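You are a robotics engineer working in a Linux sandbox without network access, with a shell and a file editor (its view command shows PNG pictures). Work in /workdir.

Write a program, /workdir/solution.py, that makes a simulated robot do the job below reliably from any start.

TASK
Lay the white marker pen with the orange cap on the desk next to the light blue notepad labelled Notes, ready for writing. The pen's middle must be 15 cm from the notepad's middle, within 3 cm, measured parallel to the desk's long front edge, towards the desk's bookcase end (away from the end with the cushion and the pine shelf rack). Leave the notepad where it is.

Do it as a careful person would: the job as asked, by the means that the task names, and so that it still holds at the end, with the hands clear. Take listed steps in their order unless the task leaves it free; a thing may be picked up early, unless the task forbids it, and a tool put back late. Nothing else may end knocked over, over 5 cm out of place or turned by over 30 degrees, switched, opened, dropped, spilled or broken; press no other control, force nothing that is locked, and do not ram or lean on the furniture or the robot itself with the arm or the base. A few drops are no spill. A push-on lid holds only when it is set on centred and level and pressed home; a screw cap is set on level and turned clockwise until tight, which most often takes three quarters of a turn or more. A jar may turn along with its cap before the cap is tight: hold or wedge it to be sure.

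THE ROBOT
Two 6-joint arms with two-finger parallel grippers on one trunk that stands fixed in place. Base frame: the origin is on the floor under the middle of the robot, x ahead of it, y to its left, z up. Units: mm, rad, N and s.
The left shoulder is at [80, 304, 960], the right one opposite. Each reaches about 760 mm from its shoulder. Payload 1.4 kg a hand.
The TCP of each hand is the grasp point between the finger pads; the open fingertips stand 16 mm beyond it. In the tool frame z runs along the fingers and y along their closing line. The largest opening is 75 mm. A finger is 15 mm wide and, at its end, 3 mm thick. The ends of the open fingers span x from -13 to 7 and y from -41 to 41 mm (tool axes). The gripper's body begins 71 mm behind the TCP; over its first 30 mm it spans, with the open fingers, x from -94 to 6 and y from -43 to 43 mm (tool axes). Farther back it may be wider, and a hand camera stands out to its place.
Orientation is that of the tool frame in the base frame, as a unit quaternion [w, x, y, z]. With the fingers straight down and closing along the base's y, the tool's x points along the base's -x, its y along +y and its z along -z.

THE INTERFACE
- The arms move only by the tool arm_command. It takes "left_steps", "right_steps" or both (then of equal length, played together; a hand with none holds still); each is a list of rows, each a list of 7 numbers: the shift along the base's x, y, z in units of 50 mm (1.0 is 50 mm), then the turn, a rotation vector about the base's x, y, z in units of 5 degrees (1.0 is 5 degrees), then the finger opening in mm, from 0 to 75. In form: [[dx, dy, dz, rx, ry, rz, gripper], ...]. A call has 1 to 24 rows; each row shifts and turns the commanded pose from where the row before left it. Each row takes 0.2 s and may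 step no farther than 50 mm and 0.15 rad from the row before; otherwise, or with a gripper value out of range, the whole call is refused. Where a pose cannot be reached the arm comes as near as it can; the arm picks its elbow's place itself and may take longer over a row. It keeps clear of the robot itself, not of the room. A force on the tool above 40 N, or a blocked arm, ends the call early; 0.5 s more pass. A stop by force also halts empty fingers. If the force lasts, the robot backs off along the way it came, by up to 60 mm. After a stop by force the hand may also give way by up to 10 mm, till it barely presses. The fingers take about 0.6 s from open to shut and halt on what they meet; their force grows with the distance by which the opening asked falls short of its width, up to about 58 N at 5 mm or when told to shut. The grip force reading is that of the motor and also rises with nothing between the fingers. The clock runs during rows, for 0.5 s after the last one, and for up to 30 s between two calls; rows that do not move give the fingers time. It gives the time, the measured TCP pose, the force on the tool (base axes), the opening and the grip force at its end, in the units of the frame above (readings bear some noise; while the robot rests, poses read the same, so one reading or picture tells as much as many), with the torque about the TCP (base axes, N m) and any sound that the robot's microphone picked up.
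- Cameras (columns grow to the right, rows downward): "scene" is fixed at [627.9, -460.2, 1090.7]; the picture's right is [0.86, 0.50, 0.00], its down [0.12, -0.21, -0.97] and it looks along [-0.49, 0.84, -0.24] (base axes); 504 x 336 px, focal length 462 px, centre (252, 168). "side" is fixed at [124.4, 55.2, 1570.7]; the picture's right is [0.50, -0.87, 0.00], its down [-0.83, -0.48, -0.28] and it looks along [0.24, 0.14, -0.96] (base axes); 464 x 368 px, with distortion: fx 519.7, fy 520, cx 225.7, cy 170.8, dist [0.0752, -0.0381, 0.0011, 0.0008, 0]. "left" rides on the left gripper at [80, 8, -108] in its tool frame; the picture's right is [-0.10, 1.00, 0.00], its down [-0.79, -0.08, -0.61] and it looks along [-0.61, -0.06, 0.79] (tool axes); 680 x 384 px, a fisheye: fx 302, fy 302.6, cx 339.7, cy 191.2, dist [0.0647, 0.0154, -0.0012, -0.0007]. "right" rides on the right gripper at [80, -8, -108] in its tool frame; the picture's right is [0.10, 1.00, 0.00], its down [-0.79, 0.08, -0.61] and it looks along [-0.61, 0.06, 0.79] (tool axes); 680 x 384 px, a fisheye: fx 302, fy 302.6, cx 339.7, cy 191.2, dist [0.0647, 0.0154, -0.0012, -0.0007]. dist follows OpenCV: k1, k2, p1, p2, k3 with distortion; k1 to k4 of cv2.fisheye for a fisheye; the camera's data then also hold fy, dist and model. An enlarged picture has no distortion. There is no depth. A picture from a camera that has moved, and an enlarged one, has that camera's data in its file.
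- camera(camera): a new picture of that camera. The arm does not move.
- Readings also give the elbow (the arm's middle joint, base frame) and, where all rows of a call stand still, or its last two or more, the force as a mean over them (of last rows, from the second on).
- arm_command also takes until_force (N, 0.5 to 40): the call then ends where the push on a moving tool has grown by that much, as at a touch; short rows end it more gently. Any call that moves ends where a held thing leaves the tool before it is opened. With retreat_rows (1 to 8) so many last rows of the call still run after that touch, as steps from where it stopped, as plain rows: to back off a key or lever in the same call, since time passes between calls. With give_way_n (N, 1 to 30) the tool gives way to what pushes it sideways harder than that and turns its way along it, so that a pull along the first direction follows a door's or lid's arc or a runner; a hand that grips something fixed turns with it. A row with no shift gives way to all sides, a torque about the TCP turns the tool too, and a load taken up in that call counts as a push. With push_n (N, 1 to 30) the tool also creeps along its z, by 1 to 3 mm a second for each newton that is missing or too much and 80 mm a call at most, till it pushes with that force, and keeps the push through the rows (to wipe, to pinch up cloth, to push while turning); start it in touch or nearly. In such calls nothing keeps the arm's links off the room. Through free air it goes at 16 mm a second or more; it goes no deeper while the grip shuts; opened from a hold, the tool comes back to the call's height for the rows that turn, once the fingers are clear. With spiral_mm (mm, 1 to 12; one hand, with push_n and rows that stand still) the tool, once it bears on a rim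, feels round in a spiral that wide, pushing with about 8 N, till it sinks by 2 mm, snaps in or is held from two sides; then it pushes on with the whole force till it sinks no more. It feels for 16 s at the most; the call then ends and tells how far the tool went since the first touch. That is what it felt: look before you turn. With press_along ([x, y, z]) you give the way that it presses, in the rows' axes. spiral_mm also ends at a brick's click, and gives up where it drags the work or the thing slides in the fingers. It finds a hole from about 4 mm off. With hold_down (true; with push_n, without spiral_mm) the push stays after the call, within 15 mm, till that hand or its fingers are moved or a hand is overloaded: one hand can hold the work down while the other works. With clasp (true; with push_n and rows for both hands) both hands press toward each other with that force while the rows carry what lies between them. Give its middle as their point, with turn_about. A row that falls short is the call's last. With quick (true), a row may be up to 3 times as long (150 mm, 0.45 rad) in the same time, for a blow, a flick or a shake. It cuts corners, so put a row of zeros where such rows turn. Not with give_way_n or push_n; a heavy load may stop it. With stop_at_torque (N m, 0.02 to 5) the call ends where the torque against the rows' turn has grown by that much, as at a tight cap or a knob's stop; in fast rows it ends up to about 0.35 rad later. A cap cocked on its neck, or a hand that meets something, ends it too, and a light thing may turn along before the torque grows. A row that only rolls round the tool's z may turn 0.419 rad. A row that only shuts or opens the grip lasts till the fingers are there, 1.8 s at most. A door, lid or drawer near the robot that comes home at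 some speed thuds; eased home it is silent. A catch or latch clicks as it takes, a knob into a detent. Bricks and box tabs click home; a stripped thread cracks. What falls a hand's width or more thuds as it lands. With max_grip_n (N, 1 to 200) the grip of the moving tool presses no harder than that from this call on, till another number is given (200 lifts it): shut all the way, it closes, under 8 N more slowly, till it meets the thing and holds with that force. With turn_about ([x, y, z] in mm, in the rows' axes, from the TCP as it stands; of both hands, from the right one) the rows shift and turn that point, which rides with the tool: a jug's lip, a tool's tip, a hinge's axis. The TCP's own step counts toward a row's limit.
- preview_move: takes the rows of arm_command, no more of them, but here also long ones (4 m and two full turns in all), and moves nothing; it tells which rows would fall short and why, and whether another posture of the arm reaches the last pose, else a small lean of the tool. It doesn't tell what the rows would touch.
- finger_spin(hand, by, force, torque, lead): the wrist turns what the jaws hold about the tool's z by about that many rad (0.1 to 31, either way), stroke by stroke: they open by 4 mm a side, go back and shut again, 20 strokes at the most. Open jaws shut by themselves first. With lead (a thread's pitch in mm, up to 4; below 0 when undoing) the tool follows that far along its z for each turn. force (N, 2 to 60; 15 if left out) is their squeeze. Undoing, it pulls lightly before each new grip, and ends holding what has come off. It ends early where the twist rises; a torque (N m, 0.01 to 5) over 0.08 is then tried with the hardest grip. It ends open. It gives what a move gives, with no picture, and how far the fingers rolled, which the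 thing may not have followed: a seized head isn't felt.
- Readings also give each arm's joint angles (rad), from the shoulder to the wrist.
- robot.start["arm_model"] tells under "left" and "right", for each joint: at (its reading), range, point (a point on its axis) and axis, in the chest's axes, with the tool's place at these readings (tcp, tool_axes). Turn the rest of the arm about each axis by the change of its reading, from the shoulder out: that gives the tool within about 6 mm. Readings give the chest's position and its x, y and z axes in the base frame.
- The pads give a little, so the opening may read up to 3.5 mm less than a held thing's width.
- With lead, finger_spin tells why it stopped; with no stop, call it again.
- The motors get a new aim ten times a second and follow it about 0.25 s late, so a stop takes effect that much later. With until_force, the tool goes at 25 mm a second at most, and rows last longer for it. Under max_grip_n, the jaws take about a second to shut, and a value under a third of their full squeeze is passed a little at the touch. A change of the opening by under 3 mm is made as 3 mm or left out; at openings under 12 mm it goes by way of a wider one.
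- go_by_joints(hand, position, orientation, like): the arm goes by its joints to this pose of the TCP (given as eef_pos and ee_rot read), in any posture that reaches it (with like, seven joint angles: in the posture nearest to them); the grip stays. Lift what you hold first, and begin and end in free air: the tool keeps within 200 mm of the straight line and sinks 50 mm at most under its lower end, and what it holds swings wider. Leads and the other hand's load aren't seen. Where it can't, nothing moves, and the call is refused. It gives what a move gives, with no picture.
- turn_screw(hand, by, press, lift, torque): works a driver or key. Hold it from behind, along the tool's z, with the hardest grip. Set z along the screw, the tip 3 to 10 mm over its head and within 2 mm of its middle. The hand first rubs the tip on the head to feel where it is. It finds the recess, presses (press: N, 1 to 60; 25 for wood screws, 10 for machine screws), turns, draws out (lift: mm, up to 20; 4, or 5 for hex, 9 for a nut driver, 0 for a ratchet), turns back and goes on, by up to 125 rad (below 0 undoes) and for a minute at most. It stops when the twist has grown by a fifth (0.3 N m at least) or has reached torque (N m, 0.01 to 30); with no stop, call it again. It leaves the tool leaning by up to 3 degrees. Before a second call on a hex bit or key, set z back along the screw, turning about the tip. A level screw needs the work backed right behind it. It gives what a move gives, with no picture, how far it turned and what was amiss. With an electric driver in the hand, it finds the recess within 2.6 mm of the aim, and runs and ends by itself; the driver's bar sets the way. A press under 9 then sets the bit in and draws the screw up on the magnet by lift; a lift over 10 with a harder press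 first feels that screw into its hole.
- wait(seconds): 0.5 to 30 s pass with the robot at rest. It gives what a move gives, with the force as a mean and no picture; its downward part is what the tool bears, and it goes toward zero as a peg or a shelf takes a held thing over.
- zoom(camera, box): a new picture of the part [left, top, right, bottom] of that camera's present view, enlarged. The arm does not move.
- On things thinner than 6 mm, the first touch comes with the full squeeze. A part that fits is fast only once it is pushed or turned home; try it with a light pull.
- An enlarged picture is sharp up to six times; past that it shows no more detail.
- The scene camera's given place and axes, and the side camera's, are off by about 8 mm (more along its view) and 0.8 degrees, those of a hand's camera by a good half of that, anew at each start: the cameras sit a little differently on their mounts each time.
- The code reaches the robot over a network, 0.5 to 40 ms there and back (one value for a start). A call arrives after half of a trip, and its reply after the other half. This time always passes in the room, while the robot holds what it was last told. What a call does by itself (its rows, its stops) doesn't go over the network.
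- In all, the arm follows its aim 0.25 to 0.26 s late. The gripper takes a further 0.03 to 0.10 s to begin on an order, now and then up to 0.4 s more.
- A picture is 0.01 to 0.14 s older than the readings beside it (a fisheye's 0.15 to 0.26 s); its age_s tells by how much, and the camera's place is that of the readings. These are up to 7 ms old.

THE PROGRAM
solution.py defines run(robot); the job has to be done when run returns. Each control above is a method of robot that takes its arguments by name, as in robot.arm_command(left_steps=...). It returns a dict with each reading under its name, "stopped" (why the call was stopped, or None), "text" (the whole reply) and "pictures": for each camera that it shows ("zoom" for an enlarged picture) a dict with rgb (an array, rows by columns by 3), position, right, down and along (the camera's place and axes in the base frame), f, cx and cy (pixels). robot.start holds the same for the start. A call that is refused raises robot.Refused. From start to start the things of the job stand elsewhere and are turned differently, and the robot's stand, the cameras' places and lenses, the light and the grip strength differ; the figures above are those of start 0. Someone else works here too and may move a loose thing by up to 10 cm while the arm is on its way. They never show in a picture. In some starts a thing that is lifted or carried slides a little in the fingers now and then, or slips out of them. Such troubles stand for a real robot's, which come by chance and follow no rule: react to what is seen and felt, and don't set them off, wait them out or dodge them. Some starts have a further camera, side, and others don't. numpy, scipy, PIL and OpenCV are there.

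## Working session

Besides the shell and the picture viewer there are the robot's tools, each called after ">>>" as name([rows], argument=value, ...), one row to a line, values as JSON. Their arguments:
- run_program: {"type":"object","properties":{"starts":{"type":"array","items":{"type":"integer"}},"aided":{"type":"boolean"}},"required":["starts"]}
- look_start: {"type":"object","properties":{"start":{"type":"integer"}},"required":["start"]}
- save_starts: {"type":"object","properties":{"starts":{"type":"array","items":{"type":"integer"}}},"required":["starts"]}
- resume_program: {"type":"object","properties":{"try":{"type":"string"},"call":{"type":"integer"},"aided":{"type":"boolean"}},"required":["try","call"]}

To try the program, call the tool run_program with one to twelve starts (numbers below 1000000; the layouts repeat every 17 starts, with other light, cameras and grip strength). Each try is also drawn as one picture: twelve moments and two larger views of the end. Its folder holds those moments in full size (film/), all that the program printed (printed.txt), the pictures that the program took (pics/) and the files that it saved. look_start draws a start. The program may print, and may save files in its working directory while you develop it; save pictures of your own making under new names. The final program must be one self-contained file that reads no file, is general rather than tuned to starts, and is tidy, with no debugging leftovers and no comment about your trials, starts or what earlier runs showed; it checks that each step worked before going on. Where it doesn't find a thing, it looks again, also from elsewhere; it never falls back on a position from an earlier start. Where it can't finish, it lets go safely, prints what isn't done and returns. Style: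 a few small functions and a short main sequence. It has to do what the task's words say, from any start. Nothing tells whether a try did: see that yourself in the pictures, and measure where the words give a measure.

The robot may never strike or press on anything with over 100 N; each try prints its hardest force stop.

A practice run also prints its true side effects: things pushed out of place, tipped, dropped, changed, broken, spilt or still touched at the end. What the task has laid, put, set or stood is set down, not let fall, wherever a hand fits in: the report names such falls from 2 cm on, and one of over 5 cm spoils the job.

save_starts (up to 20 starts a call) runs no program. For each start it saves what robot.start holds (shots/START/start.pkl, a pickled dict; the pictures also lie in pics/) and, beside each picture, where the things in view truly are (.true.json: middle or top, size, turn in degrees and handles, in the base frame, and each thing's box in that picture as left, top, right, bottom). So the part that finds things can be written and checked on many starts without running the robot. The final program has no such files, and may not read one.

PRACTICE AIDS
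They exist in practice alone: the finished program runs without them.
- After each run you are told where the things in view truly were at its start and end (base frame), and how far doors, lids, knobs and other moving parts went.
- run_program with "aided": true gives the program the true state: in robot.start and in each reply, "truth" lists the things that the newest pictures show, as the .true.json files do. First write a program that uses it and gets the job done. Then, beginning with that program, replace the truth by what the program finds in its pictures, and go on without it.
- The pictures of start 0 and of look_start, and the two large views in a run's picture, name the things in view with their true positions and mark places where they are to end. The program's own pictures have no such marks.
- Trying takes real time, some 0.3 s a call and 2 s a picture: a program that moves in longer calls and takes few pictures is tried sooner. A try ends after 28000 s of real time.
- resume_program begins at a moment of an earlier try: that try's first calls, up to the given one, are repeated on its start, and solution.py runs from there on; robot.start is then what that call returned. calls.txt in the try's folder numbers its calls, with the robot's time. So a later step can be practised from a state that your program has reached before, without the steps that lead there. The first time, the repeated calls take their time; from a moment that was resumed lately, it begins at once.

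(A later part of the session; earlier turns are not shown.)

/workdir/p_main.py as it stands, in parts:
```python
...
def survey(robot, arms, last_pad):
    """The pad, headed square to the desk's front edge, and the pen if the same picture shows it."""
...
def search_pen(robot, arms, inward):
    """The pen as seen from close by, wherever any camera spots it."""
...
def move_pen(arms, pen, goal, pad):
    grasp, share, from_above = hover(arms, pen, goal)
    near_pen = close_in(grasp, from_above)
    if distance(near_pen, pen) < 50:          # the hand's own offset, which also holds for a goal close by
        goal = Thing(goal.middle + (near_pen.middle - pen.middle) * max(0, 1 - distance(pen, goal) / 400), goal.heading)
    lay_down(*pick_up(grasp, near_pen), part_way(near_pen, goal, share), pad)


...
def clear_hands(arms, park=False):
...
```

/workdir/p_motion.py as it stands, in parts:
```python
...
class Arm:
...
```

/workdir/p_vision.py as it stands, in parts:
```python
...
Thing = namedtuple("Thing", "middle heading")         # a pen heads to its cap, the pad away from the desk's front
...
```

```bash
cd /workdir && cat p_vision.py
```

```text
"""Lay the marker pen on the desk 15 cm from the notepad, towards the bookcase end."""
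from collections import namedtuple
from functools import cache
from itertools import chain, product

import cv2
import numpy as np
from scipy.optimize import least_squares
from scipy.spatial.transform import Rotation

# Lengths are in mm, angles in rad, places in the base frame.
SPACING = 150.0                           # from the pad's middle to the pen's
DESK_Z = 760.0                            # nominal; pictures and touch correct it
PAD_HALF, PAD_THICK = np.array([102.5, 55.0]), 8.0
PEN_THICK, BARREL_THICK = 16.0, 14.0
CAP_LENGTH, CAP_OFFSET = 40.0, 50.0       # the offset is from the pen's middle to the cap's
CAP_HUE = 0.33                            # 0 is red, 1 is yellow
MOST_DOUBT = 6.0                          # a patch that scores higher is not the cap

CELL = 1.5                                # mm per pixel of the plan view
GRID = np.stack(np.meshgrid(np.arange(120, 1000, CELL), np.arange(-550, 550, CELL)), -1)
HAND_OUTLINE = np.array([[215, 115], [470, 115], [610, 280], [600, 384], [80, 384], [70, 280]])     # pixels
CAMERA_PLACE, SIGHT_LINE = np.array([80.0, 0, -108]), np.array([-0.545, 0, 0.839])                  # tool frame
HOLD_POINT = np.array([0, 0, 10.0])       # where the pen's axis passes between the fingertips, tool frame

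ATTEMPTS = 7
SAME_PLACE = 40.0                         # two looks at a thing that has not moved agree within this
NUDGE = 150.0                             # and at a thing that someone has moved, within this
CROSSING = 550.0                          # farther to the side of its shoulder, a hand meets the other arm
GRIP_FORCE, PICK_OPENING = 30.0, 48.0
HOVER, LOW, CARRY = 100.0, 38.0, 26.0     # the hand's lift for a first look, for a last look, and with the pen

Thing = namedtuple("Thing", "middle heading")         # a pen heads to its cap, the pad away from the desk's front
Grasp = namedtuple("Grasp", "arm turn tilt back")     # the hand's heading, lean and hold, relative to the pen


class Trouble(Exception):
    """A step did not work."""


def unit(angle):
    return np.stack([np.cos(angle), np.sin(angle)], -1)


def left_of(heading):
    return unit(heading + np.pi / 2)


def bearing(vector):
    return np.arctan2(vector[1], vector[0])


def distance(a, b):
    return np.linalg.norm(a.middle - b.middle)


def at_height(xy, z):
    return np.concatenate([xy, np.full(np.shape(xy)[:-1] + (1,), z)], -1)


# ---------------------------------------------------------------- seeing

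class View:
    """A picture and its camera, read as a map of the desk top."""

    def __init__(self, picture, pivot=None):
        self.picture = picture
        self.origin = np.array(picture["position"], float)
        self.axes = np.array([picture[k] for k in ("right", "down", "along")], float)
        self.pivot = self.origin if pivot is None else pivot
        self.levelled = False
        self.white = np.percentile(picture["rgb"].min(2), 90)

    def pixels(self, points):
        p, local = self.picture, (points - self.origin) @ self.axes.T
        off_axis = np.hypot(local[..., 0], local[..., 1]) + 1e-9
        angle = np.minimum(np.arctan2(off_axis, local[..., 2]), 1.5)
        if p.get("model") == "fisheye":
            radius = angle * np.polyval([*p["dist"][::-1], 1], angle ** 2)
        else:
            radius = np.tan(angle)
        return local[..., :2] * (p["f"] * radius / off_axis)[..., None] + [p["cx"], p["cy"]]

    def covers(self, point):
        pixel = self.pixels(point)
        return np.all((pixel > 30) & (pixel < np.array(self.picture["rgb"].shape[1::-1]) - 30))

    def spot(self, pixel, z):
        """Roughly where the ray through a pixel meets a level plane; far out if it does not."""
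        p = self.picture
        xy = (pixel - [p["cx"], p["cy"]]) / p["f"]
        radius = np.linalg.norm(xy)
        ahead = radius / np.tan(radius / (1 + 0.06 * radius ** 2)) if p.get("model") == "fisheye" else 1
        ray = np.array([*xy, ahead]) @ self.axes
        return self.origin + ray * (self.origin[2] - z) / max(-ray[2], 0.1)

    def sample(self, xy, z, image=None):
        """The colours at a grid of places on a level plane; black outside the picture."""
        image = self.picture["rgb"] if image is None else image
        where = self.pixels(at_height(xy, z)).astype(np.float32)
        return cv2.remap(image, where, None, cv2.INTER_LINEAR).astype(np.float32)

    def corrected(self, error):
        """The camera's place, and the turn of its rays, for an error (tilt x, tilt y, height)."""
        turn = Rotation.from_rotvec([error[0], error[1], 0])
        return self.pivot + turn.apply(self.origin - self.pivot) + [0, 0, error[2]], turn

    def level(self, error):
        self.origin, turn = self.corrected(error)
        self.axes, self.levelled = turn.apply(self.axes), True


def blobs(mask, least, most):
    """The mask's patches with a pixel count in this range, largest first."""
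    _, labels, stats, _ = cv2.connectedComponentsWithStats(mask.astype(np.uint8))
    area = stats[:, cv2.CC_STAT_AREA]
    return [labels == i for i in np.argsort(-area) if i and least < area[i] < most]


def grown(mask, by):
    return cv2.dilate(mask.astype(np.uint8), np.ones((2 * by + 1, 2 * by + 1))) > 0


def opened(mask, by):
    return grown(~grown(~mask, by), by)


def fit_pad(view, outline, start):
    """Fit the pad's box to its outline, together with the camera's error in tilt and height."""
    rays = at_height(outline, DESK_Z + PAD_THICK) - view.origin

    def in_pad_axes(x, z):
        origin, turn = view.corrected(x[3:])
        d = turn.apply(rays)
        offset = origin[:2] + d[:, :2] * ((z - origin[2]) / d[:, 2:]) - x[:2]
        return offset @ unit(np.array([x[2], x[2] + np.pi / 2])).T

    def misfit(x):
        return np.min([(abs(in_pad_axes(x, z)) - PAD_HALF).max(1) for z in (DESK_Z, DESK_Z + PAD_THICK)], 0)

    fit = least_squares(lambda x: np.r_[0.6 * np.arcsinh(misfit(x) / 2), x[3:] / [0.05, 0.05, 7]],
                        [*start, 0, 0, 0], x_scale=[1, 1, 0.01, 0.01, 0.01, 1], max_nfev=40)
    close = abs(misfit(fit.x)) < 3
    local = in_pad_axes(fit.x, DESK_Z + PAD_THICK)[close]
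    sides = sum(np.sum(sign * local[:, i] > PAD_HALF[i] - 4) * CELL > 30 for i in (0, 1) for sign in (-1, 1))
    return fit.cost, fit.x, sides if close.mean() > 0.8 else 0


def pad_outlines(plan, tint, least_blue):
    """The outlines, where no finger hides them, and the boxes of light blue patches of about the pad's size."""
    red, green, blue = np.moveaxis(plan, -1, 0)
    light_blue = (blue - red > np.maximum(tint * blue, 22)) & (green - red > 0.5 * (blue - red)) & (blue > green - 5)
    for blob in blobs(opened(light_blue, 2), 4000 / CELL ** 2, 45000 / CELL ** 2):
        level = np.median(blue[blob])
        robot_grey = (plan.max(2) < 0.45 * level) & (blue - red < 22) & (red - blue < 18)
        hidden = grown(opened(robot_grey, 3), 5)
        contour = max(cv2.findContours(blob.astype(np.uint8), cv2.RETR_EXTERNAL, cv2.CHAIN_APPROX_NONE)[0], key=len)
        rim = cv2.polylines(np.zeros(blob.shape, np.uint8), [cv2.convexHull(contour)], True, 1, 6) > 0
        cols, rows = contour[:, 0].T
        outline = GRID[rows, cols][(rim & ~hidden)[rows, cols]]
        if level > least_blue and len(outline) >= 60:
            yield outline, cv2.minAreaRect(GRID[rows, cols].astype(np.float32))


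def find_pad(view):
    """The notepad and how many of its sides show. With three or four the view is levelled by it."""
    plan = view.sample(GRID, DESK_Z + PAD_THICK)
    best, best_sides, best_support = None, 0, 0
    for tint, least_blue, trust in ((0.33, 0.55 * view.white, 1), (0.22, 235, 0.8), (0.12, 245, 0.65)):     # glare pales it
        for outline, (middle, _, degrees) in pad_outlines(plan, tint, least_blue):
            _, x, sides = min((fit_pad(view, outline, [*middle, np.radians(degrees + turn)]) for turn in (0, 90)),
                              key=lambda fit: fit[0])
            if sides and (sides, trust * len(outline)) > (best_sides, best_support):
                best, best_sides, best_support = x, sides, trust * len(outline)
    if best_sides >= 3:
        view.level(best[3:])
    return Thing(best[:2], best[2]) if best_sides else None, best_sides


def barrel_heading(view, cap, desk_level):
    """The heading of the pale bar that ends in this cap, and how clearly it shows."""
    headings = np.radians(np.arange(0, 360, 1.5))
    back, across = np.arange(26, 116, 3.0), np.arange(-19, 19.1, 1.0)
    strips = (cap[:2] - unit(headings)[:, None, None] * back[:, None, None]
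              + left_of(headings)[:, None, None] * across[:, None])
    rgb = view.sample(strips.reshape(-1, len(across), 2), cap[2]).reshape(*strips.shape[:3], 3)
    pale = ((rgb.min(3) > 0.45 * desk_level) & (rgb.min(3) > 0.6 * rgb.max(3))).all(2)
    grey = np.log(rgb[:, :, 4:-4].mean(3) + 1)
    slopes = grey[..., 2:] - grey[..., :-2]
    scores = [abs(np.median(s[ok], 0)).sum() * ok.mean() ** 0.5 if ok.sum() >= 12 else 0
              for s, ok in zip(slopes, pale)]
    scores = np.convolve(np.r_[scores[-2:], scores, scores[:2]], [1, 2, 3, 2, 1], "valid") / 9
    return headings[np.argmax(scores)], scores.max()


def cap_patch(view, cap, heading):
    """The pixel count and centre of what the barrel leaves in sight of a cap at this place."""
    def outline(start, end, thick):
        section = [(y * a, z * b) for y, z in ((0.5, 0.3), (0.3, 0.5)) for a, b in product((-thick, thick), repeat=2)]
        corners = Rotation.from_euler("z", heading).apply([(x, y, z) for x in (start, end) for y, z in section])
        return cv2.convexHull((view.pixels(cap + corners) - origin).astype(np.float32))

    def moments(polygon):
        return np.array([cv2.moments(polygon)[k] for k in ("m00", "m10", "m01")])

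    origin = view.pixels(cap)
    whole = outline(-CAP_LENGTH / 2, CAP_LENGTH / 2, PEN_THICK)
    seen = moments(whole)
    if (cap - view.origin)[:2] @ unit(heading) > CAP_LENGTH / 2:
        overlap, covered = cv2.intersectConvexConvex(whole, outline(-CAP_LENGTH, -CAP_LENGTH / 2, BARREL_THICK))
        seen -= moments(covered) if overlap > 0 else 0
    area = max(seen[0], 1e-3)
    return area, origin + seen[1:] / area


def fit_cap(view, area, centre, heading):
    """The cap's middle, from its patch's place and size and the desk's height; and how badly these agree."""
    start = view.spot(centre, DESK_Z + PEN_THICK / 2)
    doubt = 2.0 if view.levelled else 6 + 0.03 * np.linalg.norm(start - view.origin)

    def misfit(cap):
        model_area, model_centre = cap_patch(view, cap, heading)
        return [*(model_centre - centre), np.log(model_area / area) / (0.05 + 1.5 / area ** 0.5),
                (cap[2] - DESK_Z - PEN_THICK / 2) / doubt]

    fit = least_squares(lambda step: misfit(start + 100 * (step - 1)), np.ones(3), diff_step=1e-3, max_nfev=30)
    return start + 100 * (fit.x - 1), np.linalg.norm(fit.fun)


def white_balanced(view):
    rgb = view.picture["rgb"].astype(np.float32)
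    desk = (rgb.min(2) > 0.5 * view.white) & (rgb.min(2) > 0.7 * rgb.max(2)) & (rgb.max(2) < 250)
    cast = np.median(rgb[desk] / rgb[desk].mean(1, keepdims=True), 0) if desk.any() else 1
    return rgb / cast


def orange_patches(view):
    """For each orange patch: its pixel count and centre, the desk's brightness round it, and how unlike a cap it looks."""
    rgb = white_balanced(view)
    red, green, blue = np.moveaxis(rgb, -1, 0)
    purity, redness = 1 - blue / (red + 1), red - green
    hue = (green - blue) / np.maximum(red - blue, 1)
    orange = (purity > 0.42) & (red - blue > 35) & (hue > 0.12) & (hue < 0.6)
    pale = (rgb.min(2) > 0.25 * view.white) & (rgb.min(2) > 0.65 * rgb.max(2))
    sheen = ~grown((redness < 0.12 * red) | (hue > 0.6), 1)          # a shiny face of the cap looks pink
    for blob in blobs(orange, 25, 8000):
        purest = purity[blob] >= np.percentile(purity[blob], 70)
        around = grown(blob, 7) & ~grown(blob, 3)
        doubt = ((np.median(hue[blob][purest]) - CAP_HUE) / 0.04) ** 2 + ((1 - pale[around].mean()) / 0.15) ** 2
        if doubt < 3 * MOST_DOUBT:
            patch = grown(blob, 3) & (redness > (np.median(redness[blob]) + np.median(redness[around])) / 2)
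            patch |= grown(blob, int(1.5 * blob.sum() ** 0.5)) & sheen
            patch = next((part for part in blobs(patch, 0, np.inf) if part[blob].any()), blob)
            yield patch.sum(), np.argwhere(patch).mean(0)[::-1], np.median(rgb.min(2)[around]), doubt


def find_pen(view, expected=None, heading_known=False):
    """The marker: a patch of the cap's hue and size on the pale desk, with a barrel behind it.

    Where it is expected, a poorer match will do."""
    best, least_doubt = None, MOST_DOUBT
    for area, centre, desk_level, doubt in orange_patches(view):
        heading = expected.heading if expected else bearing(view.spot(centre, DESK_Z) - view.origin)
        cap, misfit = fit_cap(view, area, centre, heading)
        if not heading_known:
            for _ in range(2):
                heading, contrast = barrel_heading(view, cap, desk_level)
                cap, misfit = fit_cap(view, area, centre, heading)
            doubt += (max(0, 0.8 - contrast) / 0.15) ** 2
        pen = Thing(cap[:2] - unit(heading) * CAP_OFFSET, heading)
        doubt = (doubt + misfit ** 2) / (3 if expected and distance(pen, expected) < SAME_PLACE else 1)
        if doubt < least_doubt and (not expected or distance(pen, expected) < NUDGE):
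            best, least_doubt = pen, doubt
    return best


def find_inward(view, pad):
    """The heading square to the desk's front edge, away from the robot.

    That edge is the long straight border, pale on its far side, between the robot and the pad."""
    clear = np.zeros(view.picture["rgb"].shape[:2], np.uint8)
    clear[6:-6, 6:-6] = 255
    if view.picture.get("model") == "fisheye":
        cv2.fillPoly(clear, [HAND_OUTLINE], 0)
    plan = cv2.GaussianBlur(view.sample(GRID, DESK_Z).min(2), (0, 0), 1.5)
    gx, gy = cv2.Sobel(plan, cv2.CV_32F, 1, 0), cv2.Sobel(plan, cv2.CV_32F, 0, 1)
    border = cv2.Canny(gx.astype(np.int16), gy.astype(np.int16), 0.1 * view.white, 0.2 * view.white, L2gradient=True) > 0
    border &= view.sample(GRID, DESK_Z, clear) > 254
    border &= cv2.dilate(plan, np.ones((15, 15))) > 0.55 * view.white
    points, rising = GRID[border], np.arctan2(gy, gx)[border]
    best = np.zeros(len(points), bool)
    for heading in np.radians(np.arange(-90, 90, 1.0)):
        depth, pad_depth = points @ unit(heading), pad.middle @ unit(heading)
        fits = (np.cos(rising - heading) > 0.97) & (depth > max(50, pad_depth - 450)) & (depth < pad_depth - 30)
        if fits.any():
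            counts = np.convolve(np.bincount((depth[fits] / 2).astype(int)), np.ones(3), "same")
            line = fits & (abs(depth - 2 * counts.argmax() - 1) < 3)
            best = max(best, line, key=np.sum)
    if best.sum() < 2 or np.ptp(points[best], axis=0).max() < 150 or best.sum() * CELL < 150:
        return None
    dx, dy = cv2.fitLine(points[best].astype(np.float32), cv2.DIST_HUBER, 0, 0.01, 0.01)[:2, 0]
    return float(np.arctan(-dx / dy))
```

```bash
cd /workdir && cat p_motion.py p_main.py
```

```text
# ---------------------------------------------------------------- moving

def tool_rotation(heading, tilt):
    """Fingers down, closing across the heading and leaning towards it by tilt."""
    return Rotation.from_euler("yz", [np.pi - tilt, heading])


class Arm:
    def __init__(self, robot, side, readings):
        self.robot, self.side, self.readings = robot, side, readings
        self.model = {k: np.array(v) for k, v in robot.start["arm_model"][side].items()}
        self.chest = np.array(robot.start["chest position"])
        self.shoulder = self.chest + self.model["point"][0]
        self.rest = np.array([320, 1.1 * self.shoulder[1], DESK_Z + 310])
        self.opening, self.aim = 75.0, (self.position, self.rotation)
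        self.missed = []

    position = property(lambda self: np.array(self.readings[self.side + "_eef_pos"]))
    rotation = property(lambda self: Rotation.from_quat(np.roll(self.readings[self.side + "_ee_rot"], -1)))
    hold_point = property(lambda self: self.position + self.rotation.apply(HOLD_POINT))
    holds_pen = property(lambda self: self.opening == 0 and 9 < self.readings[self.side + "_finger_gap"] < 23)

    def forward(self, joints):
        """The tool's place and axes at these joint angles, and their Jacobian."""
        turn, shift, points, axes = np.eye(3), self.chest, [], []
        steps = Rotation.from_rotvec(self.model["axis"] * (joints - self.model["at"])[:, None]).as_matrix()
        for point, axis, step in zip(self.model["point"], self.model["axis"], steps):
            points.append(turn @ point + shift)
            axes.append(turn @ axis)
            turn, shift = turn @ step, turn @ (point - step @ point) + shift
        tcp = turn @ self.model["tcp"] + shift
        return tcp, turn @ self.model["tool_axes"].T, np.c_[np.cross(axes, tcp - points), 200 * np.array(axes)].T

    def reaches(self, position, rotation):
        """Whether the arm gets to this pose with reach and joint travel to spare, and has not missed it before."""
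        if any(np.linalg.norm(position - p) < 30 and (rotation * r.inv()).magnitude() < 0.12 for p, r in self.missed):
            return False
        outward = position - self.shoulder
        position = position + 10 * outward / np.linalg.norm(outward)
        low, high = self.model["range"].T
        joints, margin = self.model["at"], np.minimum(0.05, (high - low) / 2)
        for _ in range(25):
            tcp, axes, jacobian = self.forward(joints)
            miss = np.r_[position - tcp, 200 * (rotation * Rotation.from_matrix(axes).inv()).as_rotvec()]
            if np.linalg.norm(miss) < 1:
                return True
            change = np.linalg.solve(jacobian.T @ jacobian + 50 * np.eye(7), jacobian.T @ miss)
            joints = np.clip(joints + change / max(1, abs(change).max() / 0.4), low + margin, high - margin)
        return False

    def row(self, shift, turn):
        return [float(v) for v in (*np.divide(shift, 50), *np.degrees(turn) / 5, self.opening)]

    def send(self, control, rows, **options):
        try:
            return control(**{self.side + "_steps": rows}, **options)
        except self.robot.Refused as refusal:
            raise Trouble(f"a move of the {self.side} arm was refused ({refusal})") from refusal

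    def clears_body(self, poses):
        """Whether the hand would keep off the robot's body through these poses, even 10 mm nearer to it."""
        path = [self.aim] + [(position - [10, 0, 0], rotation) for position, rotation in poses]
        rows = [self.row(b[0] - a[0], (b[1] * a[1].inv()).as_rotvec()) for a, b in zip(path, path[1:])]
        return "robot's body" not in self.send(self.robot.preview_move, rows)["text"]

    def shift(self, shift, turn=(0, 0, 0), stride=35.0):
        """Move the aim straight by shift (mm) and turn (rotation vector). Gives why it was stopped, if it was."""
        count = int(min(24, 1 + max(np.linalg.norm(shift) / stride, np.linalg.norm(turn) / 0.11)))
        rows = [self.row(np.divide(shift, count), np.divide(turn, count))] * count
        reply = self.send(self.robot.arm_command, rows, max_grip_n=GRIP_FORCE)
        self.readings.update(reply)
        self.aim = self.aim[0] + shift, Rotation.from_rotvec(turn) * self.aim[1]
        if reply["stopped"] or "out of reach" in reply["text"]:
            self.aim = self.position, self.rotation
        return reply["stopped"]

    def move(self, position, rotation, within=12.0, stride=35.0):
        """Go to a pose, and make up for what the soft joints leave undone."""
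        start = self.aim
        for _ in range(3):
            stopped = self.shift(position - start[0], (rotation * start[1].inv()).as_rotvec(), stride)
            if stopped:
                raise Trouble(f"the {self.side} arm was {stopped}")
            start, miss = (self.position, self.rotation), np.linalg.norm(position - self.position)
            if miss < within and (rotation * self.rotation.inv()).magnitude() < 0.06:
                return
        if miss > within + 12:
            self.missed.append((position, rotation))
            raise Trouble(f"the {self.side} arm fell {miss:.0f} mm short")

    def set_fingers(self, opening):
        self.opening = opening
        self.shift((0, 0, 0))

    def touch_down(self, height):
        """Sink in short steps until the tool stalls on something near this height, then ease off."""
        self.shift((0, 0, min(0, height + 4 - self.aim[0][2])), stride=8)
        stalls = 0
        while stalls < 3 and not (stalls and self.readings[self.side + "_wrist_force"][2] > 4.5):
            before = self.position[2]
            if before < height - 30:
                raise Trouble("the desk was not felt")
            self.shift((0, 0, -5))
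            stalls = stalls + 1 if before - self.position[2] < 1.2 else 0
        self.shift((0, 0, max(0, self.position[2] - 4 - self.aim[0][2])))

    def rise(self, height):
        """Go up to this height, drawing in a little once clear, as an arm at full stretch must."""
        if self.position[2] < DESK_Z + 45:
            self.shift((0, 0, DESK_Z + 60 - self.aim[0][2]), stride=15)
        if self.position[2] < height - 15:
            inward = (self.shoulder - self.position)[:2]
            self.shift([*(20 * inward / np.linalg.norm(inward)), height - self.aim[0][2]])

    def let_go(self):
        """Set down whatever the fingers hold, open them and rise."""
        if self.holds_pen:
            self.touch_down(DESK_Z + 10)
        if self.opening == 0:
            self.set_fingers(PICK_OPENING)
        self.rise(DESK_Z + 110)

    def park(self):
        if np.linalg.norm(self.rest - self.position) > 25:
            self.rise(DESK_Z + 110)
            self.move(self.rest, tool_rotation(0, 0.45), within=20)

    def view(self):
        self.readings.update(self.robot.wait(seconds=0.5))
        return View(self.robot.camera(camera=self.side)["pictures"][self.side], self.position)


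def take_turn(arms, arm):
    """Clear the way for this arm."""
    for other in arms:
        if other is not arm:
            other.park()
    arm.rise(DESK_Z + 110)


def look_at(arms, target, heading):
    """A picture of this spot along this heading, from as steeply above as either hand gets; else None."""
    nearest_first = sorted(arms, key=lambda arm: abs(arm.shoulder[1] - target[1]))
    for tilt, arm in product(np.radians([0, 8, 16, 24, 32]), nearest_first):
        rotation = tool_rotation(heading, tilt)
        position = at_height(target, DESK_Z) - rotation.apply(CAMERA_PLACE + 400 * SIGHT_LINE)
        if position[0] > 250 and arm.reaches(position, rotation):
            take_turn(arms, arm)
            arm.opening = 75.0
            arm.move(position, rotation, within=20)
            return arm.view()
    return None


# ---------------------------------------------------------------- finding

def search_views(robot, arms):
    """Pictures from every camera as it stands, then from a sweep of the hands over the room ahead."""
    for name in sorted(robot.start["pictures"], reverse=True):
        yield View(robot.camera(camera=name)["pictures"][name])
    for reach, degrees in product((600, 720), (-15, 10, -35, 35)):
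        view = look_at(arms, reach * unit(np.radians(degrees)), np.radians(degrees) / 2)
        if view:
            yield view


def rough_pads(robot, arms):
    for view in search_views(robot, arms):
        pad, _ = find_pad(view)
        if pad:
            inward = find_inward(view, pad)
            yield Thing(pad.middle, bearing(pad.middle) if inward is None else inward)


def survey(robot, arms, last_pad):
    """The pad, headed square to the desk's front edge, and the pen if the same picture shows it."""
    for pad in chain([last_pad] if last_pad else [], rough_pads(robot, arms)):
        found = None
        for aside in (85, 135, 35):
            aimed = pad.heading
            view = look_at(arms, pad.middle + aside * left_of(aimed), aimed)
            seen, sides = find_pad(view) if view else (None, 0)
            inward = find_inward(view, seen or pad) if view else None
            pad = Thing((seen or pad).middle, aimed if inward is None else inward)
            if sides >= 3 and inward is not None:
                found = pad, find_pen(view)
                if found[1] and abs(inward - aimed) < 0.4:
                    break
        if found:
            return found
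    raise Trouble("the notepad and the desk's front edge were not found")


def search_pen(robot, arms, inward):
    """The pen as seen from close by, wherever any camera spots it."""
    for view in search_views(robot, arms):
        rough = find_pen(view)
        if rough:
            closer = look_at(arms, rough.middle, inward)
            return closer and find_pen(closer) or rough
    raise Trouble("the pen was not found")


# ---------------------------------------------------------------- handling

def hand_pose(grasp, pen, lift=0.0):
    """The TCP pose that holds the pen this far above its place. High up, it draws back to see all of the pen."""
    heading = pen.heading + grasp.turn
    hold = pen.middle - grasp.back * np.sign(np.cos(grasp.turn)) * unit(pen.heading)
    hold = hold - max(0, lift - LOW) * (0.25 + np.tan(grasp.tilt)) * unit(heading)
    rotation = tool_rotation(heading, grasp.tilt)
    return at_height(hold, DESK_Z + BARREL_THICK / 2 + lift) - rotation.apply(HOLD_POINT), rotation


def awkwardness(grasp):
    lean, off_centre = grasp.tilt + grasp.tilt ** 3, abs(grasp.back) + 16 * max(0, grasp.back - 48)
    return 50 * lean + 0.5 * off_centre + 90 * abs(np.sin(grasp.turn))


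def plan_carry(arms, pen, goal):
    """The handiest grasp that takes the pen to the goal, or else part of the way, and that share; or None."""
    def serves(grasp, place):
        return all(grasp.arm.reaches(*hand_pose(grasp, place, lift)) for lift in (0, LOW, HOVER))

    arms = [arm for arm in arms if abs(arm.shoulder[1] - pen.middle[1]) < CROSSING]
    turns, tilts = np.radians([0, -20, 20, 180, 160, 200]), np.radians(np.arange(0, 51, 5))
    grasps = sorted((Grasp(*option) for option in product(arms, turns, tilts, (-20, 0, 20, 35, 48, 56))), key=awkwardness)
    picks = cache(lambda grasp: serves(grasp, pen))
    clear = cache(lambda grasp: grasp.arm.clears_body([hand_pose(grasp, pen, lift) for lift in (HOVER, -10)]))
    for share, grasp in product((1.0, 0.8, 0.6, 0.4), grasps):
        if picks(grasp) and serves(grasp._replace(turn=0), part_way(pen, goal, share)) and clear(grasp):
            return grasp, share
    return None


def part_way(pen, goal, share):
    return Thing(pen.middle + share * (goal.middle - pen.middle), goal.heading)


def sight(arm, pen):
    """The pen as the hand's camera shows it now; unchanged if its cap lies outside the picture."""
    view = arm.view()
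    cap = at_height(pen.middle + CAP_OFFSET * unit(pen.heading), DESK_Z)
    return find_pen(view, pen, heading_known=True) if view.covers(cap) else pen


def hover(arms, pen, goal):
    """Look at the pen from above with the hand that is to take it. Gives the plan and the pen as seen from there."""
    free = list(arms)
    while plan := plan_carry(free, pen, goal):
        arm = plan[0].arm
        take_turn(arms, arm)
        arm.opening = PICK_OPENING
        arm.move(*hand_pose(plan[0], pen, HOVER))
        pen = find_pen(arm.view(), pen) or pen
        if plan := plan_carry([arm], pen, goal):
            return *plan, pen
        free.remove(arm)
    raise Trouble("the pen or its place is out of reach")


def close_in(grasp, from_above):
    """Bring the open hand just over the pen, steering by its camera. Gives the pen as last seen."""
    arm = grasp.arm
    arm.move(*hand_pose(grasp, from_above, LOW), within=8)
    pen = sight(arm, from_above)
    if not pen or distance(pen, from_above) > SAME_PLACE:
        raise Trouble("the pen was not under the hand")
    arm.shift((hand_pose(grasp, pen)[0] - arm.position) * [1, 1, 0])
    return pen


def pick_up(grasp, pen):
    """Sink round the pen, grip it and lift it a little. Gives the grasp as it came out and the desk's felt offset."""
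    arm, height = grasp.arm, hand_pose(grasp, pen)[0][2]
    arm.touch_down(height)
    drift = (sight(arm, pen) or pen).middle - pen.middle
    if abs(drift @ left_of(pen.heading)) > PICK_OPENING / 2 or abs(drift @ unit(pen.heading)) > 60:
        raise Trouble("the pen was no longer between the fingers")
    back = (pen.middle - arm.hold_point[:2]) @ unit(pen.heading) * np.sign(np.cos(grasp.turn))
    felt = arm.position[2] - height
    arm.set_fingers(0)
    if not arm.holds_pen:
        raise Trouble("the fingers did not get the pen")
    arm.move(arm.position + [0, 0, CARRY], arm.aim[1], within=14, stride=10)
    if not arm.holds_pen:
        raise Trouble("the pen slipped out")
    return grasp._replace(turn=0, back=back), felt


def lay_down(grasp, felt, place, pad):
    """Carry the pen low over the desk to its place, following the pad if that has moved, and release it there."""
    arm = grasp.arm
    arm.move(*hand_pose(grasp, place, CARRY + felt), within=7, stride=20)
    seen, sides = find_pad(arm.view())
    if sides >= 3 and SAME_PLACE < distance(seen, pad) < NUDGE:
        shifted = Thing(place.middle + seen.middle - pad.middle, place.heading)
        if arm.reaches(*hand_pose(grasp, shifted)):
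            arm.move(*hand_pose(grasp, shifted, CARRY + felt), within=7, stride=20)
    if not arm.holds_pen:
        raise Trouble("the pen slipped out")
    arm.touch_down(hand_pose(grasp, place, felt)[0][2])
    arm.set_fingers(PICK_OPENING)
    arm.rise(DESK_Z + 110)


def move_pen(arms, pen, goal, pad):
    grasp, share, from_above = hover(arms, pen, goal)
    near_pen = close_in(grasp, from_above)
    if distance(near_pen, pen) < 50:          # the hand's own offset, which also holds for a goal close by
        goal = Thing(goal.middle + (near_pen.middle - pen.middle) * max(0, 1 - distance(pen, goal) / 400), goal.heading)
    lay_down(*pick_up(grasp, near_pen), part_way(near_pen, goal, share), pad)


# ---------------------------------------------------------------- the job

def clear_hands(arms, park=False):
    for arm in arms:
        try:
            arm.let_go()
            if park:
                arm.park()
        except Trouble as trouble:
            print(f"The {arm.side} hand may not be clear: {trouble}.")


def run(robot):
    readings = dict(robot.start)
    arms = [Arm(robot, side, readings) for side in ("left", "right")]
    pad, undone = None, None
    for attempt in range(ATTEMPTS + 1):
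        try:
            pad, pen = survey(robot, arms, pad)
            goal = Thing(pad.middle + SPACING * left_of(pad.heading), pad.heading)     # the bookcase end is the left one
            if pen and distance(pen, goal) < (15 if attempt < 3 else 24):
                undone = None
                break
            undone = f"it lies {distance(pen, goal):.0f} mm off" if pen else "it was not seen there"
            if attempt < ATTEMPTS:
                move_pen(arms, pen or search_pen(robot, arms, pad.heading), goal, pad)
        except Trouble as trouble:
            undone = str(trouble)
            print(f"Looking again: {trouble}.")
            clear_hands(arms)
    clear_hands(arms, park=True)
    print(f"Not done: the pen is not in its place beside the notepad; {undone}." if undone else "The pen lies beside the notepad.")
```

```bash
cd /workdir && cat p_inject.py; echo ------; cat p_rec.py; ls runs
```

```text
_main = run
def run(robot):
    readings = dict(robot.start)
    arms = [Arm(robot, side, readings) for side in ("left", "right")]
    pad, pen = survey(robot, arms, None)
    pen = pen or search_pen(robot, arms, pad.heading)
    heading = np.radians([-45, 110, -10, 85][int(round(pen.middle[0] / 40)) % 4])
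    place = pen.middle + 35 * unit(pad.heading)
    if distance(pen, pad) < 220:
        place = place + 120 * left_of(pad.heading)
    print("PRELUDE", place.round(), np.degrees(heading))
    try:
        move_pen(arms, pen, Thing(place, heading), pad)
    except Trouble as t:
        print("PRELUDE FAILED", t)
    clear_hands(arms, park=True)
    robot.start.update({k: v for k, v in readings.items() if k not in ("pictures", "arm_model")})
    real, count = lay_down, []
    def dropping(grasp, felt, place, pad):
        if not count:
            count.append(1)
            arm = grasp.arm
            position, rotation = hand_pose(grasp, place, CARRY + felt)
            arm.shift((position - arm.aim[0]) / 2, (rotation * arm.aim[1].inv()).as_rotvec() / 2, 20)
            arm.set_fingers(30); arm.set_fingers(0)
            print("DROPPED")
        return real(grasp, felt, place, pad)
    globals()["lay_down"] = dropping
    _main(robot)
------


class _Rec:
    def __init__(self, robot):
        self._r, self.start, self.Refused, self.log = robot, robot.start, robot.Refused, []
    def __getattr__(self, name):
        def call(**k):
            import inspect
            r = getattr(self._r, name)(**k)
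            tag = '>'.join(f.function for f in inspect.stack(0)[1:7][::-1] if f.function not in ('run', '_run', '<module>', 'w', 'run_code'))
            self.log.append((tag, name, k, r))
            return r
        return call
def _fmt(x):
    if isinstance(x, Thing): return f"({x.middle[0]:.0f},{x.middle[1]:.0f},{np.degrees(x.heading):.0f})"
    if isinstance(x, Grasp): return f"[{x.arm.side} {np.degrees(x.turn):.0f} {np.degrees(x.tilt):.0f} {x.back:.0f}]"
    if isinstance(x, tuple): return ' '.join(_fmt(y) for y in x)
    if isinstance(x, float): return f"{x:.2f}"
    return str(x)
_run = run
def run(robot):
    import pickle, contextlib
    rec = _Rec(robot)
    def trace(name):
        f = globals()[name]
        def w(*a, **k):
            r = f(*a, **k)
            T = {t['name']: t for _, _, _, x in rec.log[-3:] for t in x.get('truth', [])}
            print(len(rec.log), name, _fmt(r), *([k[0] + str(T[k]['centre']) + str(T[k]['yaw'] + 90) for k in ('marker', 'jotter') if k in T] if name in ('survey', 'sight', 'search_pen') else []))
            return r
        globals()[name] = w
    for n in ('hover', 'survey', 'search_pen', 'sight', 'plan_carry', 'pick_up', 'find_pad', 'find_pen'): trace(n)
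    try:
        with open('out.txt', 'w') as f, contextlib.redirect_stdout(f):
            _run(rec)
    finally:
        pickle.dump((rec.start, rec.log), open('log.pkl', 'wb'))
002_start7
003_start0
004_start5
004_start7
005_start7
006_start1
006_start10
006_start3
006_start4
006_start7
006_start8
008_start12
008_start2
008_start8
008_start9
009_start11
009_start15
009_start3
009_start4
009_start5
009_start7
010_start21
010_start25
010_start27
010_start32
011_start34
011_start35
011_start40
011_start47
011_start48
011_start50
012_start34
012_start38
012_start44
012_start45
013_start34
013_start38
013_start39
013_start46
014_start39
015_start39
016_start39
017_start38
017_start39
017_start41
017_start42
017_start43
017_start57
```

```bash
cd /workdir && cat > p_inject2.py <<'EOF'


_main = run
def run(robot):
    readings = dict(robot.start)
    arms = [Arm(robot, side, readings) for side in ("left", "right")]
    pad, pen = survey(robot, arms, None)
    pen = pen or search_pen(robot, arms, pad.heading)
    place = np.array([303.0, 217.0])
    print("PRELUDE", pen, place.round())
    try:
        move_pen(arms, pen, Thing(place, pen.heading), pad)
    except Trouble as t:
        print("PRELUDE FAILED", t)
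    clear_hands(arms, park=True)
    robot.start.update({k: v for k, v in readings.items() if k not in ("pictures", "arm_model")})
    _main(robot)
EOF
cat p_vision.py p_motion.py p_main.py p_inject2.py p_rec.py > solution.py; python -c "import solution"; cat runs/013_start39/out.txt | head -60
```

```text
1 find_pad (623,-97,46) 3
5 find_pad (656,-96,43) 4
5 find_pen (360,182,45)
5 survey (656,-96,43) (360,182,45) m[344.0, 178.0, 768.0]45.0 j[650.0, -92.0, 764.0]45.0
PRELUDE [385. 206.] 110.0
5 plan_carry [right 0 40 20] 1.00
8 find_pen (347,194,44)
8 plan_carry [right 0 40 20] 1.00
11 find_pen (323,252,44)
11 sight (323,252,44) m[306.0, 214.0, 768.0]47.0
PRELUDE FAILED the pen was not under the hand
14 find_pad (624,-96,46) 3
17 find_pad (655,-92,43) 4
17 find_pen (320,224,46)
17 survey (655,-92,43) (320,224,46) m[306.0, 214.0, 768.0]47.0 j[650.0, -92.0, 764.0]45.0
17 plan_carry [right 0 30 0] 1.00
20 find_pen (309,230,45)
20 plan_carry [right 0 30 0] 1.00
Looking again: the right arm fell 32 mm short.
27 find_pad (657,-95,43) 4
27 find_pen (323,220,46)
27 survey (657,-95,43) (323,220,46) m[306.0, 214.0, 768.0]47.0 j[650.0, -92.0, 764.0]45.0
27 plan_carry [right 0 30 0] 1.00
30 find_pen (309,230,45)
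30 plan_carry [right 0 30 0] 1.00
Looking again: the right arm fell 34 mm short.
37 find_pad (657,-94,43) 4
37 find_pen (323,223,46)
37 survey (657,-94,43) (323,223,46) m[306.0, 214.0, 768.0]47.0 j[650.0, -92.0, 764.0]45.0
37 plan_carry [right 0 30 0] 1.00
40 find_pen (310,231,45)
40 plan_carry [right 0 30 0] 1.00
Looking again: the right arm fell 34 mm short.
47 find_pad (657,-94,43) 4
47 find_pen (323,221,46)
47 survey (657,-94,43) (323,221,46) m[306.0, 214.0, 768.0]47.0 j[650.0, -92.0, 764.0]45.0
47 plan_carry [right 0 30 0] 1.00
50 find_pen (309,230,45)
50 plan_carry [right 0 30 0] 1.00
Looking again: the right arm fell 32 mm short.
57 find_pad (657,-94,43) 4
57 find_pen (323,222,46)
57 survey (657,-94,43) (323,222,46) m[306.0, 214.0, 768.0]47.0 j[650.0, -92.0, 764.0]45.0
57 plan_carry [right 0 30 0] 1.00
60 find_pen (309,230,45)
60 plan_carry [right 0 30 0] 1.00
Looking again: the right arm fell 35 mm short.
67 find_pad (656,-93,43) 4
67 find_pen (322,227,46)
67 survey (656,-93,43) (322,227,46) m[306.0, 214.0, 768.0]47.0 j[650.0, -92.0, 764.0]45.0
67 plan_carry [right 0 30 0] 1.00
70 find_pen (309,230,45)
70 plan_carry [right 0 30 0] 1.00
Looking again: the right arm fell 35 mm short.
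77 find_pad (656,-93,43) 4
77 find_pen (322,228,46)
77 survey (656,-93,43) (322,228,46) m[306.0, 214.0, 768.0]47.0 j[650.0, -92.0, 764.0]45.0
77 plan_carry [right 0 30 0] 1.00
80 find_pen (310,231,45)
80 plan_carry [right 0 30 0] 1.00
```

>>> run_program(starts=[39,22], aided=true)

```text
start 39: the program ran to its end; ended at 80 s after 75 calls; force stops 0; side effects: none; picture: runs/018_start39/film.png
truly, at the start (base frame, mm): marker middle [344.0, 178.0, 768.0], turned -45.0 degrees; white desk wing top [742.0, 36.0, 760.0], turned -45.0 degrees; blunt pencil middle [344.0, 342.0, 764.0], turned 46.0 degrees; blunt pencil middle [358.0, 356.0, 764.0], turned 46.0 degrees; blunt pencil middle [373.0, 370.0, 764.0], turned 46.0 degrees; adder zero key middle [498.0, 406.0, 795.0], slid to -0.0 (shut 0.0, open 3.0); adder equals key middle [519.0, 385.0, 795.0], slid to -0.0 (shut 0.0, open 3.0); adder clear key middle [477.0, 428.0, 795.0], slid to -0.0 (shut 0.0, open 3.0); adder plus key middle [540.0, 364.0, 795.0], slid to -0.0 (shut 0.0, open 3.0); letter scale switch middle [592.0, 286.0, 793.0], slid to 0.0 (shut 0.0, open 14.0); adder two key middle [519.0, 428.0, 801.0], slid to -0.0 (shut 0.0, open 3.0); adder three key middle [540.0, 406.0, 801.0], slid to -0.0 (shut 0.0, open 3.0); adder one key middle [498.0, 449.0, 801.0], slid to -0.0 (shut 0.0, open 3.0); adder minus key middle [562.0, 385.0, 801.0], slid to -0.0 (shut 0.0, open 3.0); desk stamp drawer middle [477.0, 146.0, 650.0], slid to 0.0 (shut 0.0, open 360.0); adder five key middle [540.0, 449.0, 807.0], slid to -0.0 (shut 0.0, open 3.0)
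truly, at the end (base frame, mm): marker middle [547.0, 12.0, 768.0], turned -46.0 degrees; white desk wing top [742.0, 36.0, 760.0], turned -45.0 degrees; blunt pencil middle [344.0, 342.0, 764.0], turned 46.0 degrees; blunt pencil middle [358.0, 356.0, 764.0], turned 46.0 degrees; blunt pencil middle [373.0, 370.0, 764.0], turned 46.0 degrees; adder clear key middle [477.0, 428.0, 795.0], slid to -0.0 (shut 0.0, open 3.0); adder zero key middle [498.0, 406.0, 795.0], slid to -0.0 (shut 0.0, open 3.0); adder equals key middle [519.0, 385.0, 795.0], slid to -0.0 (shut 0.0, open 3.0); adder one key middle [498.0, 449.0, 801.0], slid to -0.0 (shut 0.0, open 3.0); adder two key middle [519.0, 428.0, 801.0], slid to -0.0 (shut 0.0, open 3.0); adder plus key middle [540.0, 364.0, 795.0], slid to -0.0 (shut 0.0, open 3.0); adder three key middle [540.0, 406.0, 801.0], slid to -0.0 (shut 0.0, open 3.0); adder four key middle [519.0, 470.0, 807.0], slid to -0.0 (shut 0.0, open 3.0); adder five key middle [540.0, 449.0, 807.0], slid to -0.0 (shut 0.0, open 3.0); adder minus key middle [562.0, 385.0, 801.0], slid to -0.0 (shut 0.0, open 3.0); adder six key middle [562.0, 428.0, 807.0], slid to -0.0 (shut 0.0, open 3.0)
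truly, parts that move: adder zero key slides from 0 (shut) to 3 (open) mm: -0 at the start, -0 to -0 on the way, -0 at the end; adder equals key slides from 0 (shut) to 3 (open) mm: -0 at the start, -0 to -0 on the way, -0 at the end; adder clear key slides from 0 (shut) to 3 (open) mm: -0 at the start, -0 to -0 on the way, -0 at the end; adder plus key slides from 0 (shut) to 3 (open) mm: -0 at the start, -0 to -0 on the way, -0 at the end; letter scale switch slides from 0 (shut) to 14 (open) mm: 0 at the start, 0 to 0 on the way, 0 at the end; adder two key slides from 0 (shut) to 3 (open) mm: -0 at the start, -0 to -0 on the way, -0 at the end; adder three key slides from 0 (shut) to 3 (open) mm: -0 at the start, -0 to -0 on the way, -0 at the end; adder one key slides from 0 (shut) to 3 (open) mm: -0 at the start, -0 to -0 on the way, -0 at the end

start 22: the program ran to its end; ended at 59 s after 72 calls; force stops 0; side effects: none; picture: runs/018_start22/film.png
truly, at the start (base frame, mm): marker middle [344.0, 178.0, 768.0], turned -45.0 degrees; white desk wing top [742.0, 35.0, 760.0], turned -45.0 degrees; blunt pencil middle [344.0, 342.0, 764.0], turned 46.0 degrees; blunt pencil middle [359.0, 356.0, 764.0], turned 46.0 degrees; blunt pencil middle [373.0, 370.0, 764.0], turned 45.0 degrees; adder clear key middle [477.0, 427.0, 795.0], slid to -0.0 (shut 0.0, open 3.0); adder zero key middle [498.0, 406.0, 795.0], slid to -0.0 (shut 0.0, open 3.0); adder equals key middle [519.0, 385.0, 795.0], slid to -0.0 (shut 0.0, open 3.0); adder plus key middle [541.0, 364.0, 795.0], slid to -0.0 (shut 0.0, open 3.0); adder one key middle [498.0, 449.0, 801.0], slid to -0.0 (shut 0.0, open 3.0); adder two key middle [519.0, 427.0, 801.0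], slid to -0.0 (shut 0.0, open 3.0); adder three key middle [541.0, 406.0, 801.0], slid to -0.0 (shut 0.0, open 3.0); adder minus key middle [562.0, 385.0, 801.0], slid to -0.0 (shut 0.0, open 3.0); adder four key middle [519.0, 470.0, 807.0], slid to -0.0 (shut 0.0, open 3.0); adder five key middle [541.0, 449.0, 807.0], slid to -0.0 (shut 0.0, open 3.0); adder six key middle [562.0, 427.0, 807.0], slid to -0.0 (shut 0.0, open 3.0)
truly, at the end (base frame, mm): marker middle [534.0, 11.0, 768.0], turned -47.0 degrees; white desk wing top [742.0, 35.0, 760.0], turned -45.0 degrees; blunt pencil middle [344.0, 342.0, 764.0], turned 46.0 degrees; blunt pencil middle [359.0, 356.0, 764.0], turned 46.0 degrees; blunt pencil middle [373.0, 370.0, 764.0], turned 45.0 degrees; adder clear key middle [477.0, 427.0, 795.0], slid to -0.0 (shut 0.0, open 3.0); adder zero key middle [498.0, 406.0, 795.0], slid to -0.0 (shut 0.0, open 3.0); adder equals key middle [519.0, 385.0, 795.0], slid to -0.0 (shut 0.0, open 3.0); adder one key middle [498.0, 449.0, 801.0], slid to -0.0 (shut 0.0, open 3.0); adder two key middle [519.0, 427.0, 801.0], slid to -0.0 (shut 0.0, open 3.0); adder plus key middle [541.0, 364.0, 795.0], slid to -0.0 (shut 0.0, open 3.0); adder three key middle [541.0, 406.0, 801.0], slid to -0.0 (shut 0.0, open 3.0); adder four key middle [519.0, 470.0, 807.0], slid to -0.0 (shut 0.0, open 3.0); adder five key middle [541.0, 449.0, 807.0], slid to -0.0 (shut 0.0, open 3.0); adder minus key middle [562.0, 385.0, 801.0], slid to -0.0 (shut 0.0, open 3.0); adder six key middle [562.0, 427.0, 807.0], slid to -0.0 (shut 0.0, open 3.0)
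truly, parts that move: adder clear key slides from 0 (shut) to 3 (open) mm: -0 at the start, -0 to -0 on the way, -0 at the end; adder zero key slides from 0 (shut) to 3 (open) mm: -0 at the start, -0 to -0 on the way, -0 at the end; adder equals key slides from 0 (shut) to 3 (open) mm: -0 at the start, -0 to -0 on the way, -0 at the end; adder plus key slides from 0 (shut) to 3 (open) mm: -0 at the start, -0 to -0 on the way, -0 at the end; adder one key slides from 0 (shut) to 3 (open) mm: -0 at the start, -0 to -0 on the way, -0 at the end; adder two key slides from 0 (shut) to 3 (open) mm: -0 at the start, -0 to -0 on the way, -0 at the end; adder three key slides from 0 (shut) to 3 (open) mm: -0 at the start, -0 to -0 on the way, -0 at the end; adder minus key slides from 0 (shut) to 3 (open) mm: -0 at the start, -0 to -0 on the way, -0 at the end
```

```bash
cd /workdir && cat runs/018_start39/out.txt; echo; cat runs/018_start22/out.txt
```

```text
1 find_pad (623,-97,46) 3
5 find_pad (656,-95,43) 4
5 find_pen (360,185,45)
5 survey (656,-95,43) (360,185,45) m[344.0, 178.0, 768.0]45.0 j[650.0, -92.0, 764.0]45.0
PRELUDE Thing(middle=array([359.95837114, 185.40962988]), heading=np.float64(0.7853981633974483)) [303. 217.]
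6 plan_carry [left 0 0 0] 1.00
10 find_pen (347,164,42)
11 plan_carry [left 0 0 0] 1.00
11 hover [left 0 0 0] 1.00 (347,164,42)
14 find_pen (345,165,42)
14 sight (345,165,42) m[344.0, 178.0, 768.0]45.0
22 find_pen (344,167,42)
22 sight (344,167,42) m[344.0, 178.0, 768.0]45.0
24 pick_up [left 0 0 1] 0.20
27 find_pad None 0
37 find_pad (623,-96,46) 3
40 find_pad (655,-93,43) 4
40 find_pen (309,213,46)
40 survey (655,-93,43) (309,213,46) m[295.0, 205.0, 768.0]47.0 j[650.0, -92.0, 764.0]45.0
41 plan_carry [right 0 30 0] 1.00
44 find_pen (299,223,45)
45 plan_carry [right 0 30 0] 1.00
45 hover [right 0 30 0] 1.00 (299,223,45)
48 find_pen (296,214,45)
48 sight (296,214,45) m[295.0, 205.0, 768.0]47.0
55 find_pen (297,215,45)
55 sight (297,215,45) m[295.0, 205.0, 768.0]47.0
58 pick_up [right 0 30 -3] 8.64
61 find_pad (653,-88,43) 3
74 find_pad (656,-94,43) 4
74 find_pen (558,14,44)
74 survey (656,-94,43) (558,14,44) m[547.0, 12.0, 768.0]44.0 j[650.0, -92.0, 764.0]45.0
The pen lies beside the notepad.

1 find_pad (624,-76,44) 3
5 find_pad (657,-96,44) 3
5 find_pen (353,177,44)
5 survey (657,-96,44) (353,177,44) m[344.0, 178.0, 768.0]45.0 j[650.0, -93.0, 764.0]45.0
PRELUDE Thing(middle=array([353.05955528, 176.73647056]), heading=np.float64(0.7592182246175333)) [303. 217.]
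6 plan_carry [left 0 0 0] 1.00
10 find_pen (337,169,42)
11 plan_carry [left 0 0 0] 1.00
11 hover [left 0 0 0] 1.00 (337,169,42)
14 find_pen (283,116,42)
14 sight (283,116,42) m[291.0, 119.0, 768.0]45.0
PRELUDE FAILED the pen was not under the hand
17 find_pad (632,-82,45) 4
20 find_pad (655,-93,44) 4
20 find_pen (297,123,44)
20 survey (655,-93,44) (297,123,44) m[291.0, 119.0, 768.0]45.0 j[650.0, -93.0, 764.0]45.0
21 plan_carry [right 0 25 0] 1.00
24 find_pen (289,132,39)
41 plan_carry [right 20 25 0] 1.00
41 hover [right 20 25 0] 1.00 (289,132,39)
44 find_pen (294,143,39)
44 sight (294,143,39) m[291.0, 119.0, 768.0]45.0
51 find_pen (283,125,39)
51 sight (283,125,39) m[291.0, 119.0, 768.0]45.0
53 pick_up [right 0 25 -4] 7.04
56 find_pad (653,-89,43) 3
71 find_pad (656,-93,44) 4
71 find_pen (541,14,42)
71 survey (656,-93,44) (541,14,42) m[534.0, 11.0, 768.0]43.0 j[650.0, -93.0, 764.0]45.0
The pen lies beside the notepad.
```

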